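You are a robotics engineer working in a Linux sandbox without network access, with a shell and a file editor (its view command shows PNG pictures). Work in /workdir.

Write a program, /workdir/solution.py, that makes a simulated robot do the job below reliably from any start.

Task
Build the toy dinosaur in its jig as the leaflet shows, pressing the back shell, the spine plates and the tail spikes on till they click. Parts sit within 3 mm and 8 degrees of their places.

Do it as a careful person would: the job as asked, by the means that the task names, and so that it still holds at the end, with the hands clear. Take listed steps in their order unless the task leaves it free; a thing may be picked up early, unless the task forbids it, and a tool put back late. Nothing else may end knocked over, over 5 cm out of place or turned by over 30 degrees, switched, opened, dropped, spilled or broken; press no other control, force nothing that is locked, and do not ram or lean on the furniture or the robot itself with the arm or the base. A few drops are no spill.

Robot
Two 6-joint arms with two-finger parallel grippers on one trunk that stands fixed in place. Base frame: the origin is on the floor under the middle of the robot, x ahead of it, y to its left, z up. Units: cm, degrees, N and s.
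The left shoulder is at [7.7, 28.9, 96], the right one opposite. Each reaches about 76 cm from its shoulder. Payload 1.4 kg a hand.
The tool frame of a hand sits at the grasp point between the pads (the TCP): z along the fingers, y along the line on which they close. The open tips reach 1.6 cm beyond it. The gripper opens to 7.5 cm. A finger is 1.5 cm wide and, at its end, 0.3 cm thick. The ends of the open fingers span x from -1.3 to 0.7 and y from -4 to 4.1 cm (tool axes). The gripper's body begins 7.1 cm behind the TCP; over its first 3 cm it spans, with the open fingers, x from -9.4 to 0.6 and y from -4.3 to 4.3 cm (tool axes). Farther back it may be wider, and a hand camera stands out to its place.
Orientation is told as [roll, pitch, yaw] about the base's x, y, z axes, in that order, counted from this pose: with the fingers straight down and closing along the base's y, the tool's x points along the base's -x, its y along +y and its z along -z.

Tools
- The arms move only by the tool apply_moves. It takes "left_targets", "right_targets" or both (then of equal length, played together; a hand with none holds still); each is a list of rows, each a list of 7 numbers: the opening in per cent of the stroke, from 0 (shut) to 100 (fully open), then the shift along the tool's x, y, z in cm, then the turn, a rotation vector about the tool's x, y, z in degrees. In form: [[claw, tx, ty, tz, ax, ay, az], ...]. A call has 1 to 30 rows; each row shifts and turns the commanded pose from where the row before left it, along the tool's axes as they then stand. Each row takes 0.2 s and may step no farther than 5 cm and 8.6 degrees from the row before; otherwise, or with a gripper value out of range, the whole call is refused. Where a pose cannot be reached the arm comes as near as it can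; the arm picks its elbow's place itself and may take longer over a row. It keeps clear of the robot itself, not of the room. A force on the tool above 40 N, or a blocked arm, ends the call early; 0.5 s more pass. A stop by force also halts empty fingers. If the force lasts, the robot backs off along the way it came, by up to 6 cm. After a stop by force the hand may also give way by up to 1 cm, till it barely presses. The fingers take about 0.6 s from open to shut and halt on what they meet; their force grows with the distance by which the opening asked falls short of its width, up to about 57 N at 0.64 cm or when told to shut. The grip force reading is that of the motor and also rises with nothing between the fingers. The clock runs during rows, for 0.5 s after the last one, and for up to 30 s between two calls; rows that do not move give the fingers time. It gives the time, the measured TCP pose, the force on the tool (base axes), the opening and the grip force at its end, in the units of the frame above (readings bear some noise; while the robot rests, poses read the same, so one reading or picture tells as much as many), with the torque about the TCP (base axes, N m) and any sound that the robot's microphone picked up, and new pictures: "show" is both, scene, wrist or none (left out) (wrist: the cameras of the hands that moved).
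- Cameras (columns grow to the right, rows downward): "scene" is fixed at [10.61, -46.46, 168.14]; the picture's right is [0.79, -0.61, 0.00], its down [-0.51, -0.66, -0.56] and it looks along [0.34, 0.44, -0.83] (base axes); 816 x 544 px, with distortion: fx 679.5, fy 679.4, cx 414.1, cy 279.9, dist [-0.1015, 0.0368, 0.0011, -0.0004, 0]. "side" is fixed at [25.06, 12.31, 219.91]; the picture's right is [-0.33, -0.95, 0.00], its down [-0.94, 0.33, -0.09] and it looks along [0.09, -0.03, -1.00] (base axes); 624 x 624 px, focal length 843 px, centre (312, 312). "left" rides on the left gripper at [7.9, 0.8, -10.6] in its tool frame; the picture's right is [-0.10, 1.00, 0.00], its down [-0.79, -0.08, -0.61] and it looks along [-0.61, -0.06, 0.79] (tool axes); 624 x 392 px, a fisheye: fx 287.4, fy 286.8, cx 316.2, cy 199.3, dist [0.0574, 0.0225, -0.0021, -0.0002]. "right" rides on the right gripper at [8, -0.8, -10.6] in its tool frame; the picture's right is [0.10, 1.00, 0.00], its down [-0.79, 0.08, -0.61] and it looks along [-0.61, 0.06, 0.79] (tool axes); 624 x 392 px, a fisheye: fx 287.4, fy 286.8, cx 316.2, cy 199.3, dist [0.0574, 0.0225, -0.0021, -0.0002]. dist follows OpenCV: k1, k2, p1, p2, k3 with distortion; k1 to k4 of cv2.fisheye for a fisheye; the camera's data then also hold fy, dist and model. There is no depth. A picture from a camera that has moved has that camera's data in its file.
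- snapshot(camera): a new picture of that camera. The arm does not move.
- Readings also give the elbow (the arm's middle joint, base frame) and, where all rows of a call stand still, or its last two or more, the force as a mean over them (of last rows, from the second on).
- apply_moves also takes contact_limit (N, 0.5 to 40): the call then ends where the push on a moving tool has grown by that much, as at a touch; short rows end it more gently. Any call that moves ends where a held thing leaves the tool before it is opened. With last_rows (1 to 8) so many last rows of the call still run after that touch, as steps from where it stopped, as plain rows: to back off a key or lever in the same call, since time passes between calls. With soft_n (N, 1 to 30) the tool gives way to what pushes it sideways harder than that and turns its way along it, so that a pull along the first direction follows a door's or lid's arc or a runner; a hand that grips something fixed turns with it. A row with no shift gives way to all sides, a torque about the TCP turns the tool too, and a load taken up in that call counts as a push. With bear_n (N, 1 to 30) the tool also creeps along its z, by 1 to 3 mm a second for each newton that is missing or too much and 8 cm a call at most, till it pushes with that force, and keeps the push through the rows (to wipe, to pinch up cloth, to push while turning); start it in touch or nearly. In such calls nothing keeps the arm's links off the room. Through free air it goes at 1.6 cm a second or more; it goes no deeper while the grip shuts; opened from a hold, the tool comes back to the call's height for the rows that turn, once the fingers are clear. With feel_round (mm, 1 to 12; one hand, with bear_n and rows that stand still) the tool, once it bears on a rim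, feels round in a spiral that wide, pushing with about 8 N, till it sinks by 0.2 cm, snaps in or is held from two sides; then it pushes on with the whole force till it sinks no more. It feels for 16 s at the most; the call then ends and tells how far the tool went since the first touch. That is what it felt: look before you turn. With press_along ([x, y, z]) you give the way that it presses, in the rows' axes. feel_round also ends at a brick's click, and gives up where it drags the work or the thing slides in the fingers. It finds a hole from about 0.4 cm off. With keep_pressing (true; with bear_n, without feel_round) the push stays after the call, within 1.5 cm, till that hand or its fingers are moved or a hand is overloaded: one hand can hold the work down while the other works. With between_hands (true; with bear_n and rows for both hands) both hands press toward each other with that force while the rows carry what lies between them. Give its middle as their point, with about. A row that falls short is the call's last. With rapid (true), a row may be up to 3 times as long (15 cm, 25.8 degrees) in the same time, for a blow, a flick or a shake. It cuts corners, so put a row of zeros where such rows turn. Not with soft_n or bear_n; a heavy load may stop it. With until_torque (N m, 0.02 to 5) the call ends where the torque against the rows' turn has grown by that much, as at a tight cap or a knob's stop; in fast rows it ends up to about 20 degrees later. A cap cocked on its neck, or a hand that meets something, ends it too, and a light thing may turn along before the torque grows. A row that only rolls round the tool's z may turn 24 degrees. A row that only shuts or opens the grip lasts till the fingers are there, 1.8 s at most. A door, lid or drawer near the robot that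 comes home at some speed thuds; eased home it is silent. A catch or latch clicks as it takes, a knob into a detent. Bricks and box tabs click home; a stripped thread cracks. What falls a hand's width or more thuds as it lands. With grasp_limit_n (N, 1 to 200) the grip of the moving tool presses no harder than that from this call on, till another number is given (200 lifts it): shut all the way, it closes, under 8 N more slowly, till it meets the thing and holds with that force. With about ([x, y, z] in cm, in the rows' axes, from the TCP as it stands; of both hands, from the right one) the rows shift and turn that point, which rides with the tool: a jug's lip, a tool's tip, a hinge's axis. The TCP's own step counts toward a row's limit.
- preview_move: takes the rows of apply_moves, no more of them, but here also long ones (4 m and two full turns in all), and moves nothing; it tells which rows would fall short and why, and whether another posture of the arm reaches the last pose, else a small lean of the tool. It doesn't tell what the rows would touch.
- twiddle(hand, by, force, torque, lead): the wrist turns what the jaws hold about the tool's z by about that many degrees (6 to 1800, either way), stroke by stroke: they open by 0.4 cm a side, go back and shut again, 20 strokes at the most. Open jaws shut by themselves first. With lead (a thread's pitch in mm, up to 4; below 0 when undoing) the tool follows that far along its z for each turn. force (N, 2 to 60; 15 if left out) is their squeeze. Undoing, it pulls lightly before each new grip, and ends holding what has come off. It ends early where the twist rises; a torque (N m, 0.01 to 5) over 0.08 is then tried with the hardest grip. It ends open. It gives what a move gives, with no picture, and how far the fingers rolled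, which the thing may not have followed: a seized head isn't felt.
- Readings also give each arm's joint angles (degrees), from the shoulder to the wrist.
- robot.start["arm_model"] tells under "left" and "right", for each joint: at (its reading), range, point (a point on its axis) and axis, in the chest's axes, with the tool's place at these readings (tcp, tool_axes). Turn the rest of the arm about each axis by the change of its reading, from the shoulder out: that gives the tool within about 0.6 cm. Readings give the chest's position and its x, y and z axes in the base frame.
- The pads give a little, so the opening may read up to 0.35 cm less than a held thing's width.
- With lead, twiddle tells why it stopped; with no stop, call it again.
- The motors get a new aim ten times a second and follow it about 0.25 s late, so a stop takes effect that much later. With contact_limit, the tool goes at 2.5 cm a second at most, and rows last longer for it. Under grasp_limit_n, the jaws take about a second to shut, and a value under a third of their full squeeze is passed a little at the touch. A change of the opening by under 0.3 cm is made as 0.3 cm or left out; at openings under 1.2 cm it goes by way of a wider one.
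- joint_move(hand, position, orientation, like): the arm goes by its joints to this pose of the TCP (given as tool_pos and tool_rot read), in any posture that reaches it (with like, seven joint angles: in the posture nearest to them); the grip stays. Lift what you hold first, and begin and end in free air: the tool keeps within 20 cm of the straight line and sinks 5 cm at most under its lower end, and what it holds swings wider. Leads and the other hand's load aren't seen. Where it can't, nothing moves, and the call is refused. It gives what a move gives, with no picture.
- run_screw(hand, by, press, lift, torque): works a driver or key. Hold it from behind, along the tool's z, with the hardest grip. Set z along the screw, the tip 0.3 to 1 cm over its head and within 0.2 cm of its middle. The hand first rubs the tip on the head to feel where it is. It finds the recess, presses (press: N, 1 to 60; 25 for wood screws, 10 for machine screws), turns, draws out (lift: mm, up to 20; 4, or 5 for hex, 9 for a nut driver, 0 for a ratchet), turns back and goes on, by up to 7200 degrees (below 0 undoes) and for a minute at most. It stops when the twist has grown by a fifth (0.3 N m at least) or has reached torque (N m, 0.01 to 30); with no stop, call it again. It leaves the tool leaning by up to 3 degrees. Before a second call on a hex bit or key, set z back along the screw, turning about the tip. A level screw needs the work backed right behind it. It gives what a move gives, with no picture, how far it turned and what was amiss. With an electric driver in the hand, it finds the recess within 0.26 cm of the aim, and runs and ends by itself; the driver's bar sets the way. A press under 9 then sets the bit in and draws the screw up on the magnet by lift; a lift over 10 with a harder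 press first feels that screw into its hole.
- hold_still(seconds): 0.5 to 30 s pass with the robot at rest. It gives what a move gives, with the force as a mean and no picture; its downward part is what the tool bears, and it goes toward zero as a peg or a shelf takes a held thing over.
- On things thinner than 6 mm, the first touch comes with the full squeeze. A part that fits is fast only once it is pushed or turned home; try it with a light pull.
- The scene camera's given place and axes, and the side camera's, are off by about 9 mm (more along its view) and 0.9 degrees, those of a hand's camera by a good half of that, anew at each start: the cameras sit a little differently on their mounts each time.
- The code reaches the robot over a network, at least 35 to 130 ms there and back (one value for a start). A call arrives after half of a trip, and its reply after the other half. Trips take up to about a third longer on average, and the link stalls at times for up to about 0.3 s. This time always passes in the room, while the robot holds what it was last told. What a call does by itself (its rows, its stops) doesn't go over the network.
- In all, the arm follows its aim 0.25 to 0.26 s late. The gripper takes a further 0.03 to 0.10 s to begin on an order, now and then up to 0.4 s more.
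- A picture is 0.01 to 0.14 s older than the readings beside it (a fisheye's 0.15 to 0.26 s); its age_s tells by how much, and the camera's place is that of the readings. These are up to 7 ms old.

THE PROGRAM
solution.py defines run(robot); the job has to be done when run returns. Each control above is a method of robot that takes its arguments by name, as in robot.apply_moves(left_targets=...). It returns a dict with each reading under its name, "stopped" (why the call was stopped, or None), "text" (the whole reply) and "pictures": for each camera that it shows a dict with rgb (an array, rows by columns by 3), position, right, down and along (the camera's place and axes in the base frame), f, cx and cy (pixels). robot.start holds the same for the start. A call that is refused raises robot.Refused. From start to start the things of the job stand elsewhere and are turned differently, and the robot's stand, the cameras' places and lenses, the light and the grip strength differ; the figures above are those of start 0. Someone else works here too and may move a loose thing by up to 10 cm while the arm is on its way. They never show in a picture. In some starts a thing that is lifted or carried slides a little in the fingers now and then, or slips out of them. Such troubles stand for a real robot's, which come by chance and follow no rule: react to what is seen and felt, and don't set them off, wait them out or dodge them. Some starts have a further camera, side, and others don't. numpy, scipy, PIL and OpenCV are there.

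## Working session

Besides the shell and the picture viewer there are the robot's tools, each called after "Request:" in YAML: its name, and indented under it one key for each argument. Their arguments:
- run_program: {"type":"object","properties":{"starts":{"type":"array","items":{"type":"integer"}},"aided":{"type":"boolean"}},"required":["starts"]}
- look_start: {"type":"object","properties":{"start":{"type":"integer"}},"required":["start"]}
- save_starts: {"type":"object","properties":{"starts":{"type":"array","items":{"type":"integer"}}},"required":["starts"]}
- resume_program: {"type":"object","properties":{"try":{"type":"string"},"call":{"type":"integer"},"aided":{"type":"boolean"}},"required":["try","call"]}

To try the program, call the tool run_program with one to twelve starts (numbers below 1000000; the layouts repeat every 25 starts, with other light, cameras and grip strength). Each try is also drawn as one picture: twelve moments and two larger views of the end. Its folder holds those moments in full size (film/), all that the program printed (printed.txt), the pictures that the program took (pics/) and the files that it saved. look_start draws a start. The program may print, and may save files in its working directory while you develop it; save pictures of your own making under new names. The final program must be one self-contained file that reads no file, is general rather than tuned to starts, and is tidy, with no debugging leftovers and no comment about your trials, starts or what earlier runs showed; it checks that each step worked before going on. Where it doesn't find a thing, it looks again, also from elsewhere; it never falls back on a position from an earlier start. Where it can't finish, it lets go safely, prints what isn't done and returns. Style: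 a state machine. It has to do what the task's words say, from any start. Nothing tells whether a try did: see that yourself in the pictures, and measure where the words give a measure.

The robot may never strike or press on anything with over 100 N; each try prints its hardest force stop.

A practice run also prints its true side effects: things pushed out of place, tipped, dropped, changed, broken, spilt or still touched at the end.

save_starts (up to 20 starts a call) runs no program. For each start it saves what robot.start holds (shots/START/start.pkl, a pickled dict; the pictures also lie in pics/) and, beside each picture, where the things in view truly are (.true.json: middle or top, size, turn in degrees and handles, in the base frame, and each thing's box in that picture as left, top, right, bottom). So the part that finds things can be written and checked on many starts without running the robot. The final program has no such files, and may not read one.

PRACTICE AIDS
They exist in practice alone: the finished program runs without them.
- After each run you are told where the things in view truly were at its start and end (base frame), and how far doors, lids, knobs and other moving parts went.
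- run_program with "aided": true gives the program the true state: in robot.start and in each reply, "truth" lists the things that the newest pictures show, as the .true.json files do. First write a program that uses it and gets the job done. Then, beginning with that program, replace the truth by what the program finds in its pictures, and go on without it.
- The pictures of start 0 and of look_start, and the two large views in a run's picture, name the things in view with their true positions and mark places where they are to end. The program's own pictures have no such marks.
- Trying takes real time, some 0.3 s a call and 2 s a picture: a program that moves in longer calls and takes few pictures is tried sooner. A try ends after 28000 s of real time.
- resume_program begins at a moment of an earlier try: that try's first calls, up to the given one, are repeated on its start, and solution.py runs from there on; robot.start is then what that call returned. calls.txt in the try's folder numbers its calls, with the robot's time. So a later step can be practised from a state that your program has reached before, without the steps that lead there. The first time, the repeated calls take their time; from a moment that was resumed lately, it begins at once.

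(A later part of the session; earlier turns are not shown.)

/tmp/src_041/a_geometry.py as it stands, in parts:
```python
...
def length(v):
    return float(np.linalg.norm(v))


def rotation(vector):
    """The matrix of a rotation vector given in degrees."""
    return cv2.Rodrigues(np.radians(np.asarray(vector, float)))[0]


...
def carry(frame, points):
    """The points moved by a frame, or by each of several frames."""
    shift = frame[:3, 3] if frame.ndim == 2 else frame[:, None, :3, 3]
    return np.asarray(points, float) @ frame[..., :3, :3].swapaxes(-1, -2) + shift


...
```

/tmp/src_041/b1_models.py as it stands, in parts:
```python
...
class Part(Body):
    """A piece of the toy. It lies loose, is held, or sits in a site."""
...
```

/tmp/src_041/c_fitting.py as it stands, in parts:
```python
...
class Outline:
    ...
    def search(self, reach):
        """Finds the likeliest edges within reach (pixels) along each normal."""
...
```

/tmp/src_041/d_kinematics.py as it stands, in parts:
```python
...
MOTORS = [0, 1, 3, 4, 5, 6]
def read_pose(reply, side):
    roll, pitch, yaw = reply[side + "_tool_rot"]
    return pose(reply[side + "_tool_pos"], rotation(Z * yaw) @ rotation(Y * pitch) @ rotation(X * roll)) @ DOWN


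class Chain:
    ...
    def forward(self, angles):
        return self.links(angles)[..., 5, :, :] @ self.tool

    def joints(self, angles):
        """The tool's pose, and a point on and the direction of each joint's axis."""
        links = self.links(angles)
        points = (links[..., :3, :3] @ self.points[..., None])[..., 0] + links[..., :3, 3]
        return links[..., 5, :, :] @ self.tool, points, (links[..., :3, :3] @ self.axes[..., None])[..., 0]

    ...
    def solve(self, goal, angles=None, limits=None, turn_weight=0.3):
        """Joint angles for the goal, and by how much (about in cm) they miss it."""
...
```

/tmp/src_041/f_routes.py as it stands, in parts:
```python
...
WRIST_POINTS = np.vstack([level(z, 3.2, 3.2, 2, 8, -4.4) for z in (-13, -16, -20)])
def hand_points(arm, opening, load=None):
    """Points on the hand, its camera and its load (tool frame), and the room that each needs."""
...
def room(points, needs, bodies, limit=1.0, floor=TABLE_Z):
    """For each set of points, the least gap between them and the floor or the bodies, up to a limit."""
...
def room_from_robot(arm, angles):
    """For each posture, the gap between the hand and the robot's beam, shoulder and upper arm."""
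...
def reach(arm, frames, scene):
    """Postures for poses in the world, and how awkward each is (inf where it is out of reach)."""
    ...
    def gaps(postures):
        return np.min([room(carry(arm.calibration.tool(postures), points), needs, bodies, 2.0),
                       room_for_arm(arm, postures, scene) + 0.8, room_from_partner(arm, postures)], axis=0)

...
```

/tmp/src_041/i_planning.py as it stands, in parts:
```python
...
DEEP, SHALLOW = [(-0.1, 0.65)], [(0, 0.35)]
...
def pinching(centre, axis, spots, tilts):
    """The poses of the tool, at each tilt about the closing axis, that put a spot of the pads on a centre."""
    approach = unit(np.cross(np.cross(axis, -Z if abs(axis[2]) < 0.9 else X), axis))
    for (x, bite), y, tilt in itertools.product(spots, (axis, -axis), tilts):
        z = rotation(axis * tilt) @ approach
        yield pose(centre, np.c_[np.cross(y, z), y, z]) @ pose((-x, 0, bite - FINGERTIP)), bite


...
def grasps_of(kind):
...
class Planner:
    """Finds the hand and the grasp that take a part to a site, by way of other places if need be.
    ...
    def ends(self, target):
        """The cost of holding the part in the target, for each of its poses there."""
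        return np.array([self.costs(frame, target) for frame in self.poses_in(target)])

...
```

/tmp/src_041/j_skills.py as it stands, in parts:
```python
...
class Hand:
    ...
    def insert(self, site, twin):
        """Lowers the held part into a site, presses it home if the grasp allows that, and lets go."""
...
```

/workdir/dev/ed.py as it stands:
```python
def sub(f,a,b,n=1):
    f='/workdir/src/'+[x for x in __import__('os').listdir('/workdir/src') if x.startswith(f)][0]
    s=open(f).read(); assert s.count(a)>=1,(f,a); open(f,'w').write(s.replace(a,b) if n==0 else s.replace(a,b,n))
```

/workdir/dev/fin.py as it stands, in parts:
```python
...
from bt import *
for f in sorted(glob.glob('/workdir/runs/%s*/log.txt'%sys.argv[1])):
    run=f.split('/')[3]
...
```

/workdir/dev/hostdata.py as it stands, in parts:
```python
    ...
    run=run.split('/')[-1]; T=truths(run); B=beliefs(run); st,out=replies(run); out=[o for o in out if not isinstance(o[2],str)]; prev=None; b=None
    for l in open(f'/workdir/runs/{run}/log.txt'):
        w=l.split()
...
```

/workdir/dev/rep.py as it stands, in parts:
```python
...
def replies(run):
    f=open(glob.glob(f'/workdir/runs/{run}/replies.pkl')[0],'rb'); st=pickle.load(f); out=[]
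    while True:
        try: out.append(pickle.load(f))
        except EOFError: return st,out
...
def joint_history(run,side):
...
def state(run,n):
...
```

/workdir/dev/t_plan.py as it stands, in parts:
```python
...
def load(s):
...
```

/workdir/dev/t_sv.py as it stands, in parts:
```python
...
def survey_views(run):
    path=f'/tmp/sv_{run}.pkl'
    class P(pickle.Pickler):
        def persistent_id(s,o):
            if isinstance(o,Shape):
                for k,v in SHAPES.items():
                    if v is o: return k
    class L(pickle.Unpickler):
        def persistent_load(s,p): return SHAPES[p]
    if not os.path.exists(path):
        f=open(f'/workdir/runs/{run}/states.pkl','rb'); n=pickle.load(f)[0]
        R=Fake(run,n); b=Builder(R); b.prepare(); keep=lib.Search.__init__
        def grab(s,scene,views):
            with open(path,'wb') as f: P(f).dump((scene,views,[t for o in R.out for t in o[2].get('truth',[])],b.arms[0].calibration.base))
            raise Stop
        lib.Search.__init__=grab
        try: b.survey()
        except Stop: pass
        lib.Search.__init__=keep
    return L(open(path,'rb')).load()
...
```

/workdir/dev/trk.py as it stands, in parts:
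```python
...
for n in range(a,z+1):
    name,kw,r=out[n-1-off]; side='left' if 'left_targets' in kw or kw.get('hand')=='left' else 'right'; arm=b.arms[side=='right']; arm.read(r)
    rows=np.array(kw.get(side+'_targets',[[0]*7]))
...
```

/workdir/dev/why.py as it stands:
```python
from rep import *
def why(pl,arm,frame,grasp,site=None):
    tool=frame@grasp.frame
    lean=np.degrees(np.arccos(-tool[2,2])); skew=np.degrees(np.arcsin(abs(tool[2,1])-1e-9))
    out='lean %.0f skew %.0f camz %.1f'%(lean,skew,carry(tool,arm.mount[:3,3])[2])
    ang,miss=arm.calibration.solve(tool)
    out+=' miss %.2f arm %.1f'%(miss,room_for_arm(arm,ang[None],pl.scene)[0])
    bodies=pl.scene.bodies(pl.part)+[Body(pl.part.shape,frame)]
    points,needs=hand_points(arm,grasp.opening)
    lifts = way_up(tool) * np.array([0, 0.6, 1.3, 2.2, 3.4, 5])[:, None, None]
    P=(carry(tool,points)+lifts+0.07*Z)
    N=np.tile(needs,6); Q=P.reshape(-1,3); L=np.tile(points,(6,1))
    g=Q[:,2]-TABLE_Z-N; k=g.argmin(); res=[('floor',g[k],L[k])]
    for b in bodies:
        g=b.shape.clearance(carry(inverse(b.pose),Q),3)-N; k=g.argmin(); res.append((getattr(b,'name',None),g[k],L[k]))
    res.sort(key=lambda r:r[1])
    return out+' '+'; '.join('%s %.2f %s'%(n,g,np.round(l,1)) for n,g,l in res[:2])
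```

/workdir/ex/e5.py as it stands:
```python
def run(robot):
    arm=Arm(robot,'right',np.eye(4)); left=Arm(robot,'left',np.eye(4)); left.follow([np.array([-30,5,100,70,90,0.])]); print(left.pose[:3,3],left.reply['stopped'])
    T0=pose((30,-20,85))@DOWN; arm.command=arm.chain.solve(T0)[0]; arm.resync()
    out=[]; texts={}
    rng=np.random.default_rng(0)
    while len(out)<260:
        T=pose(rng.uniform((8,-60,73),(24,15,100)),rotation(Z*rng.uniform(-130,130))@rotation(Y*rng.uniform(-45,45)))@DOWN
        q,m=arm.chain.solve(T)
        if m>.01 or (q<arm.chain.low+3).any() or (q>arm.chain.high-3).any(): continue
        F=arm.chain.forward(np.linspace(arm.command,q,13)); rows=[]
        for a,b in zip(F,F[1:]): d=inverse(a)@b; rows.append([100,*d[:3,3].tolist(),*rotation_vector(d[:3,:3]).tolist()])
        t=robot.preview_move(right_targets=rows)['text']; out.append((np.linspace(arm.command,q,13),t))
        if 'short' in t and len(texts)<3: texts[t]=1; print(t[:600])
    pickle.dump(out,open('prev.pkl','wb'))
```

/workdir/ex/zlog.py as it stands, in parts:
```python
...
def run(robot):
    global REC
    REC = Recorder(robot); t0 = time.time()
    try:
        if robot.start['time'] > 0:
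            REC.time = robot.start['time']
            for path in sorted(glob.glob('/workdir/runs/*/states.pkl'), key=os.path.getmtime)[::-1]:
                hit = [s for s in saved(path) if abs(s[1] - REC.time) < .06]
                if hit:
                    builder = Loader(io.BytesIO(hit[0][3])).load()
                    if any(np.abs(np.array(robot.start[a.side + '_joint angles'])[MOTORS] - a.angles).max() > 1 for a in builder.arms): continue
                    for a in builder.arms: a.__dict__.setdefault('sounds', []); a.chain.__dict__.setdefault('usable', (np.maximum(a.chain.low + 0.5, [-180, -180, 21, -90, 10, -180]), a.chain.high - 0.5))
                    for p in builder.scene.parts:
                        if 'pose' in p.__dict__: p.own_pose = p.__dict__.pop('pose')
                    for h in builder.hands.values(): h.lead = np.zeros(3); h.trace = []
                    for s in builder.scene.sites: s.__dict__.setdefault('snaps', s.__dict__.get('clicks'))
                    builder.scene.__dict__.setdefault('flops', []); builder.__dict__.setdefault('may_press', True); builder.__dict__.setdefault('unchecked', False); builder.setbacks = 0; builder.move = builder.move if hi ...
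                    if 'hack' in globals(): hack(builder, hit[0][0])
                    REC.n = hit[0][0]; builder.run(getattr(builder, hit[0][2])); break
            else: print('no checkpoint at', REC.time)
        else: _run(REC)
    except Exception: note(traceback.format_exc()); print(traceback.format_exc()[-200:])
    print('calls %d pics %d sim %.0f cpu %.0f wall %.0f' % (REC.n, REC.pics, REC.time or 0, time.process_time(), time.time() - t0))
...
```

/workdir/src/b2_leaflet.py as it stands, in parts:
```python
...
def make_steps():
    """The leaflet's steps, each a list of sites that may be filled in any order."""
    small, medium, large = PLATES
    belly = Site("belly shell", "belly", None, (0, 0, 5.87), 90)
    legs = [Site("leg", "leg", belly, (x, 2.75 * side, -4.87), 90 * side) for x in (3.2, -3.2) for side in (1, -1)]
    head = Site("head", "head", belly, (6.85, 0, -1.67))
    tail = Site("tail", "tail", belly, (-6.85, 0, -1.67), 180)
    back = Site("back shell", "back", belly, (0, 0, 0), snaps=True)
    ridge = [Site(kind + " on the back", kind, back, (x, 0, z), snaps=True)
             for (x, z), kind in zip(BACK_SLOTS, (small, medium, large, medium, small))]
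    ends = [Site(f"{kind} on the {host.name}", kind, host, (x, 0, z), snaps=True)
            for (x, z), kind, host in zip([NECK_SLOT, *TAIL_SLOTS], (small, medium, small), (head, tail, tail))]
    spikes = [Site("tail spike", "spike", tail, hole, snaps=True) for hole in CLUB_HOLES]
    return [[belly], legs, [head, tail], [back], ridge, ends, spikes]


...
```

```bash
cd /workdir/dev; cat > /tmp/t.py <<'E'
import sys; sys.path.insert(0,'/workdir/dev')
from why import *
b=state('041_start70',1490); sc=b.scene
p=min([p for p in sc.parts if p.name=='spike' and not p.fixed],key=lambda p:length(p.centre-[-16,-15,0]))
c=carry(p.pose,(0,0,.82))
for arm in b.arms:
  print(arm.side)
  for head in range(0,360,15):
    row=''
    for skew in (-22,-11,0,11,22):
        closing=rotation(Z*head)@rotation(Y*skew)@X
        fr=[(t,f) for t in range(-60,61,5) for f,_ in list(pinching(c,closing,SHALLOW,[t]))[:1]]
        F=np.array([f for _,f in fr]); ang,cost=reach(arm,F,sc); miss=arm.calibration.solve(F)[1]
        gap=room_from_robot(arm,ang); ok=(miss<.02)&((ang>arm.chain.safe[0])&(ang<arm.chain.safe[1])).all(1)
        pts,needs=hand_points(arm,2.1); fl=room(carry(F,pts)+0.4*Z,needs,sc.bench,1)>0
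        g=np.where(ok&fl,gap,-9); k=g.argmax()
        row+=' %5.1f@%3d'%(g[k],fr[k][0]) if g[k]>-1.5 else '     .    '
    if row.strip(' .'): print(head,row)
E
python3 /tmp/t.py; grep -n "safe\|usable" ../src/d_kinematics.py
```

```text
left
0      .         .         .         .      -1.5@ -5
15      .         .         .         .      -1.3@ 10
30      .         .         .      -1.3@ 30  -0.8@ 10
45      .         .      -0.5@ 35   0.1@ 30  -0.2@ 10
60      .      -0.5@ 30  -0.4@ 25  -0.6@ 20     .    
75      .      -0.3@ 30  -0.6@ 25  -0.5@ 25     .    
90      .      -0.6@ 25   0.0@ 30  -1.0@ 25     .    
105      .      -0.7@ 20  -0.5@ 25  -0.7@ 30     .    
120      .       0.1@ 25   0.0@ 30  -0.7@ 30     .    
135   -0.9@ 10  -0.0@ 25  -0.5@ 30  -1.2@ 30     .    
150   -0.8@ 10  -1.1@ 30     .         .         .    
300      .         .         .      -1.3@-35     .    
315      .         .         .      -1.1@-35     .    
330      .         .      -1.3@-50  -0.9@-35     .    
right
30      .         .      -1.1@ 35  -0.2@ 30   0.1@ 10
45      .      -0.5@ 30   0.6@ 35   1.2@ 30   0.1@ 10
60      .      -0.3@ 30   0.1@ 25   0.0@ 20     .    
75      .       0.2@ 30   0.1@ 25   0.5@ 25     .    
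90      .      -0.1@ 25   1.2@ 30   0.2@ 25     .    
105      .      -0.4@ 20   0.5@ 25   0.0@ 25     .    
120   -0.8@ 10   1.6@ 25   1.6@ 30  -0.3@ 20     .    
135    0.7@ 10   0.7@ 25  -0.2@ 25  -1.4@ 20     .    
150    0.1@ 10  -0.7@ 20     .         .         .    
165   -0.3@ 10     .         .         .         .    
180   -0.5@ -5     .         .         .         .    
195      .      -1.0@-35     .         .         .    
210      .      -1.0@-35     .         .         .    
225      .      -1.0@-35     .         .         .    
240      .      -1.0@-35  -0.8@-50     .         .    
255      .      -1.2@-30     .         .         .    
21:        self.usable = (np.maximum(self.low + 0.5, [-180, -180, 21, -90, 10, -180]), self.high - 0.5)
22:        self.safe = (np.maximum(self.low + 5, [-180, -60, 30, -90, 25, -180]),
```

```bash
cd /workdir/dev; cat > /tmp/t.py <<'E'
import sys,re; sys.path.insert(0,'/workdir/dev')
from why import *
for run,side,ns in (('041_start60','left',(1680,1681,1682,1686,1697,1701,1766,1767,1777,1806)),):
    b=state(run,1805); a=b.arms[0]
    ch,H=joint_history(run,side)
    for n,k,cmd,q,r in H:
        if n in ns:
            t=r['text']; m=re.search(r'out of reach.*?\)',t)
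            tool,j,_=a.chain.joints(q); cam=carry(tool,a.mount[:3,3])
            print(n,k,q.round(0),'gap %.1f'%room_from_robot(a,q[None])[0],'tcp',tool[:3,3].round(1),'cam',cam.round(1),'wrist',j[4].round(1),j[5].round(1),r['right_elbow'],m and m.group(0)[44:130])
st,out=replies('041_start60'); out=[o for o in out if not isinstance(o[2],str)]
for n in (1767,1806): print(np.round(out[n-1][1]['left_targets'],1).tolist())
E
python3 /tmp/t.py; cat ../src/d_kinematics.py | sed -n 8,30p
```

```text
1680 0 [ 72.  48.  91.  -5. 136.  42.] gap 1.9 tcp [ 32.3 -19.3  81.9] cam [ 20.4 -15.8  80.1] wrist [ 21.5 -17.7  96.7] [ 23.6 -16.   92.1] [2.82, -28.11, 121.78] None
1681 2 [ 72.  48.  91.  -5. 136.  42.] gap 1.9 tcp [ 32.3 -19.3  81.9] cam [ 20.4 -15.8  80.1] wrist [ 21.5 -17.7  96.7] [ 23.6 -16.   92.1] [2.82, -28.11, 121.78] an: row 1 (row 1: the arm would meet the robot's body; short by 2.9 cm and 5.0 degrees
1682 1 [ 72.  48.  91.  -5. 136.  42.] gap 1.9 tcp [ 32.3 -19.3  81.9] cam [ 20.4 -15.8  80.1] wrist [ 21.5 -17.8  96.7] [ 23.6 -16.   92.1] [2.82, -28.11, 121.78] an: row 1 (row 1: the arm would meet the robot's body; short by 0.9 cm and 1.0 degrees
1686 6 [ 73.  51.  78.  16. 141.  55.] gap 1.7 tcp [ 32.6 -19.7  83.8] cam [ 20.2 -18.2  82.3] wrist [ 21.6 -20.6  98.4] [ 23.7 -17.9  94.3] [2.82, -28.11, 121.78] an: row 6 (row 6: the arm would meet the robot's body; short by 1.0 cm and 3.0 degrees
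1697 1 [ 73.  55.  67.  31. 144.  65.] gap 1.7 tcp [ 32.6 -19.7  84.6] cam [ 20.2 -19.6  83.2] wrist [ 21.7 -22.2  98.8] [ 23.7 -18.9  95.1] [2.6, -28.01, 121.7] an: row 1 (row 1: the arm would meet the robot's body; short by 1.4 cm and 1.0 degrees
1701 28 [ 73.  55.  67.  32. 144.  65.] gap 1.6 tcp [ 32.5 -19.5  84.7] cam [ 20.1 -19.4  83.4] wrist [ 21.6 -22.1  98.9] [ 23.6 -18.8  95.3] [2.6, -28.01, 121.7] an: row 1 (row 1: the arm would meet the robot's body; short by 2.4 cm and 0.0 degrees
1766 1 [ 73.  53.  68.  30. 145.  62.] gap 2.3 tcp [ 33.2 -19.2  86. ] cam [ 20.8 -18.8  84.4] wrist [ 22.  -21.7 100.1] [ 24.1 -18.5  96.4] [2.2, -27.79, 121.58] None
1767 2 [ 73.  53.  70.  27. 145.  61.] gap 2.1 tcp [ 33.  -19.4  84.8] cam [ 20.6 -18.9  83.2] wrist [ 21.8 -21.7  98.9] [ 23.8 -18.5  95.2] [2.2, -27.79, 121.58] None
[[0.0, 0.6, -0.1, 0.1, 0.3, 0.2, 0.1], [0.0, 0.8, -0.0, 0.0, 0.4, 0.3, 0.2]]
[[0.0, 0.9, 0.3, 0.3, -0.3, 0.2, 0.6], [0.0, 0.0, 0.0, 0.0, 0.0, -0.0, -0.0], [0.0, -0.4, -0.2, -0.3, 0.1, 0.8, 0.3], [0.0, -0.0, 0.0, -0.0, 0.0, -0.0, -0.0], [0.0, -0.0, 0.0, -0.0, 0.0, -0.0, -0.0]]
def read_pose(reply, side):
    roll, pitch, yaw = reply[side + "_tool_rot"]
    return pose(reply[side + "_tool_pos"], rotation(Z * yaw) @ rotation(Y * pitch) @ rotation(X * roll)) @ DOWN


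class Chain:
    """One arm's joints in the base frame. Angles and poses may come in batches."""

    def __init__(self, start, side):
        model = start["arm_model"][side]
        chest = pose(start["chest position"], np.array(start["chest axes"]).T)
        self.home = np.array(model["at"])[MOTORS]
        self.low, self.high = np.array(model["range"])[MOTORS].T
        self.usable = (np.maximum(self.low + 0.5, [-180, -180, 21, -90, 10, -180]), self.high - 0.5)
        self.safe = (np.maximum(self.low + 5, [-180, -60, 30, -90, 25, -180]),
                     np.minimum(self.high - 5, [180, 110, 170, 90, 155, 180]))
        self.points = carry(chest, np.array(model["point"])[MOTORS])
        self.axes = unit(np.array(model["axis"])[MOTORS] @ chest[:3, :3].T)
        left, _, right = np.linalg.svd(np.array(model["tool_axes"]).T)
        self.tool = chest @ pose(model["tcp"], left @ right)
        self.generators = np.zeros((6, 4, 4))
        for generator, axis, point in zip(self.generators, self.axes, self.points):
            generator[:3, :3] = np.cross(np.eye(3), axis)
```

```bash
cd /workdir/dev; cat > /tmp/t.py <<'E'
import sys,re,os; sys.path.insert(0,'/workdir/dev')
from why import *
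for r in sorted(glob.glob('/workdir/runs/04[1]_start*')+glob.glob('/workdir/runs/03[48]_start*')):
    run=os.path.basename(r)
    ns=[int(l.split()[0]) for l in open(r+'/log.txt') if '! apply_moves None None' in l]
    if not ns: continue
    f=open(r+'/states.pkl','rb'); b=state(run,pickle.load(f)[0])
    st,out=replies(run); out=[o for o in out if not isinstance(o[2],str)]
    for n in ns[:3]:
        name,kw,rep=out[n-1]; a=b.arms['right_targets' in kw]; side=a.side
        q=a.chain.solve(read_pose(rep,side),np.array(rep[side+'_joint angles'])[MOTORS])[0]
        m=re.search(r'\(row \d+: (.*?)\)',rep['text']); tool=a.chain.forward(q)
        print(run,n,side,q.round(0),'gap %.1f'%room_from_robot(a,q[None])[0],'tcp',tool[:3,3].round(1),'cam',carry(tool,a.mount[:3,3]).round(1),'back',carry(tool@a.mount,-2*Z).round(1),m and m.group(1)[:70])
E
python3 /tmp/t.py
```

```text
034_start37 1299 right [ 31.   7. 158. -23. 100.  12.] gap 1.4 tcp [ 31.7 -17.1  78.6] cam [ 19.9 -21.3  81.7] back [ 18.1 -22.   82.1] the arm would meet the robot's body; short by 1.3 cm and 1.0 degrees
034_start37 1301 right [ 31.   7. 158. -23. 100.  12.] gap 1.4 tcp [ 31.7 -17.1  78.6] cam [ 19.9 -21.3  81.7] back [ 18.  -21.9  82.1] the arm would meet the robot's body; short by 0.7 cm and 1.0 degrees
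034_start37 1302 right [ 31.   7. 158. -23. 100.  12.] gap 1.4 tcp [ 31.7 -17.1  78.6] cam [ 19.9 -21.3  81.7] back [ 18.  -21.9  82.1] the arm would meet the robot's body; short by 0.7 cm and 1.0 degrees
034_start43 1343 right [ 23.  51.  58.  60.  51. -66.] gap 19.0 tcp [49.4 -3.5 87.7] cam [ 51.4 -15.6  90.3] back [ 51.7 -17.5  90.8] the arm would meet the other arm; short by 0.7 cm and 1.0 degrees
034_start43 1344 right [ 23.  51.  59.  59.  51. -66.] gap 19.1 tcp [49.3 -3.4 87.5] cam [ 51.4 -15.5  90.2] back [ 51.7 -17.4  90.6] the arm would meet the other arm; short by 0.4 cm and 0.0 degrees
034_start43 1383 right [ 24.  50.  58.  60.  51. -66.] gap 19.0 tcp [49.1 -3.1 87.9] cam [ 51.2 -15.1  90.6] back [ 51.6 -17.   91.1] the arm would meet the other arm; short by 0.6 cm and 1.0 degrees
038_start55 1930 right [ 14.  82.  21.  88.  59. -98.] gap 16.4 tcp [ 52.9 -13.1  76.5] cam [ 58.7 -23.4  80.7] back [ 59.6 -25.1  81.3] joint 4 at its end (1 is at the shoulder
038_start58 1842 right [ -6. -37.  74.  88. 121.  -2.] gap 8.8 tcp [ 16.2 -39.9 124.5] cam [  5.  -34.7 123.5] back [  3.2 -33.8 123.3] joint 4 at its end (1 is at the shoulder
038_start59 519 left [ 72.  60.  46.  72.  81. -65.] gap 2.5 tcp [ 22.7 -16.1  83.4] cam [ 30.4 -10.4  92.7] back [31.6 -9.6 94.1] the arm would meet the robot's body; short by 0.9 cm and 0.0 degrees
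038_start59 520 left [ 72.  60.  46.  72.  81. -65.] gap 2.6 tcp [ 22.7 -16.1  83.3] cam [ 30.4 -10.4  92.7] back [31.6 -9.5 94.1] the arm would meet the robot's body; short by 1.0 cm and 1.0 degrees
038_start59 531 left [ 72.  59.  48.  71.  82. -65.] gap 2.4 tcp [ 22.6 -16.   83.5] cam [ 30.2 -10.2  92.9] back [31.3 -9.3 94.3] the arm would meet the robot's body; short by 1.2 cm and 1.0 degrees
041_start60 1191 left [ 95.  11.  61.  74. 116.  37.] gap 16.6 tcp [  7.4  -8.9 114.1] cam [  0.4   1.2 116.3] back [ -0.7   2.8 116.6] the arm would meet the robot's body; short by 1.2 cm and 1.0 degrees
041_start60 1681 left [ 72.  48.  91.  -5. 136.  42.] gap 1.9 tcp [ 32.3 -19.3  81.9] cam [ 20.4 -15.8  80.1] back [ 18.5 -15.3  79.8] the arm would meet the robot's body; short by 2.9 cm and 5.0 degrees
041_start60 1682 left [ 72.  48.  91.  -5. 136.  42.] gap 1.9 tcp [ 32.3 -19.3  81.9] cam [ 20.4 -15.8  80.1] back [ 18.5 -15.3  79.8] the arm would meet the robot's body; short by 0.9 cm and 1.0 degrees
```

```bash
cd /workdir && cat > /tmp/e.py <<'E'
import sys; sys.path.insert(0,'/workdir/dev')
from ed import sub
sub('f','''PALM.corners, WRIST_POINTS, arm.mount[:3, 3]])''','''PALM.corners, WRIST_POINTS,
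                      carry(arm.mount, [0 * Z, -2 * Z])])''')
sub('f','''    gaps[:, -1] -= 1.6''','''    gaps[:, -2:] -= 1.6''')
E
python3 /tmp/e.py; cd dev; cat > t_ho.py <<'E'
from rep import *
def first(run,what):
    for l in open(f'/workdir/runs/{run}/log.txt'):
        if 'PLAN '+what in l: return int(l.split()[0])
for run in sys.argv[1:]:
    n=first(run,'tail spike')
    if n is None: continue
    b=state(run,n); sc=b.scene; sc.flops=[]
    p=[p for p in sc.parts if p.name=='spike' and not p.fixed][0]
    gs=[g for g in grasps_of('spike') if g.frame[0,2]>0 and -0.55<g.frame[2,2]<-0.45]
    pl=Planner(sc,b.arms,p,gs); holes=sc.steps[-1]; keep=list(sc.parts); s=''
    for tg in holes:
        r=[]
        for full in (0,1):
            sc.parts=keep+[Part('spike',h.pose) for h in holes if h is not tg and full]
            e=pl.ends(tg); r.append('/'.join('%.0f'%v for v in e.min((0,2)))+'(%d)'%np.isfinite(e).sum())
        s+=' | '+' '.join(r)
    print(int(run.split('start')[1])%25,np.round(-b.arms[1].calibration.base[:2,3]),s.replace('inf','-'),flush=True)
E
(python3 t_ho.py 041_start{60,61,63,64,66,68,69} 038_start{49,50} > /tmp/o1 & python3 t_ho.py 041_start{70,71} 038_start{51,52,53,54,55,56,58,59} > /tmp/o2; wait; cat /tmp/o1 /tmp/o2 | sort -n)
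```

```text
0 [43.  4.]  | 10/7(14) 15/14(2) | 11/7(19) 15/14(2) | 9/7(19) 9/7(12) | 10/7(23) 10/8(9)
1 [40.  9.]  | 8/7(17) 13/12(2) | 8/7(20) 13/12(2) | 7/7(21) 7/7(12) | 7/7(25) 7/7(11)
2 [50.  5.]  | 12/8(14) 13/15(2) | 13/8(16) 13/15(2) | 11/8(19) 11/8(12) | 12/8(20) 12/9(7)
3 [33. 15.]  | 7/7(17) 11/12(2) | 7/7(20) 11/12(2) | 7/7(15) 7/8(6) | 7/7(17) 7/11(6)
4 [40. 15.]  | 8/7(18) 13/12(2) | 8/7(21) 13/12(2) | 7/7(21) 7/7(11) | 7/7(25) 7/7(10)
5 [48. 10.]  | 9/8(15) 15/14(2) | 10/7(19) 15/14(2) | 8/8(20) 9/8(11) | 8/7(24) 8/8(10)
6 [44.  5.]  | 11/7(14) 15/14(2) | 11/7(19) 16/14(2) | 10/7(20) 10/7(13) | 10/7(22) 10/8(9)
8 [48. 15.]  | 10/9(15) 16/16(2) | 10/9(19) 16/16(2) | 9/9(20) 10/9(11) | 9/8(22) 9/10(10)
9 [35.  0.]  | 9/7(15) 13/13(2) | 10/7(18) 13/14(2) | 9/7(17) 9/8(10) | 10/7(20) 10/9(7)
10 [33. -0.]  | 10/7(15) 15/14(2) | 11/7(18) 15/15(2) | 13/8(10) 13/8(4) | 11/7(15) -/13(2)
11 [32. 11.]  | 8/7(16) 12/-(1) | 8/7(20) 12/15(2) | 8/7(12) 11/-(3) | 8/7(16) 8/13(4)
13 [ 41. -15.]  | -/7(8) -/15(1) | -/7(13) -/14(1) | 19/7(13) 19/7(7) | 22/7(14) -/7(6)
14 [39. 15.]  | 8/8(17) 12/12(2) | 8/7(21) 12/12(2) | 7/8(22) 7/8(12) | 7/7(26) 7/7(11)
16 [44. 20.]  | 7/9(16) 14/15(2) | 7/8(19) 14/14(2) | 7/8(22) 8/8(10) | 7/8(23) 7/9(12)
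18 [35. 10.]  | 8/7(17) 12/10(2) | 8/7(21) 12/10(2) | 8/7(17) 11/8(8) | 8/7(21) 8/10(7)
19 [34. 20.]  | 7/7(17) 10/11(2) | 7/7(20) 10/11(2) | 8/7(19) 10/8(8) | 8/8(20) 8/10(8)
20 [35. 20.]  | 8/8(17) 12/12(2) | 8/8(21) 12/11(2) | 9/7(15) 12/9(6) | 8/8(17) 9/11(5)
21 [50. 10.]  | 11/9(13) 16/15(2) | 11/8(16) 16/15(2) | 10/8(19) 10/8(10) | 10/8(19) 10/9(8)
24 [35. 10.]  | 7/7(17) 11/11(2) | 8/7(21) 11/11(2) | 7/7(17) 7/8(8) | 7/7(20) 7/11(7)
```

```bash
cd /workdir && wc -l src/*.py && ls
```

```text
   208 src/a_geometry.py
    50 src/b0_paints.py
   243 src/b1_models.py
    69 src/b2_leaflet.py
   284 src/c_fitting.py
    89 src/d_kinematics.py
   266 src/e_arm.py
   148 src/f_routes.py
   228 src/g_scene.py
   144 src/h_finding.py
   301 src/i_planning.py
   416 src/j_skills.py
   222 src/k_builder.py
  2668 total
base0.py
build.sh
cam.py
dev
ex
ex_common.py
kin0.py
lay.py
lg.sh
mkex.sh
mont.py
pics
runs
shots
solution.py
src
start0
und.py
v
vw.py
```

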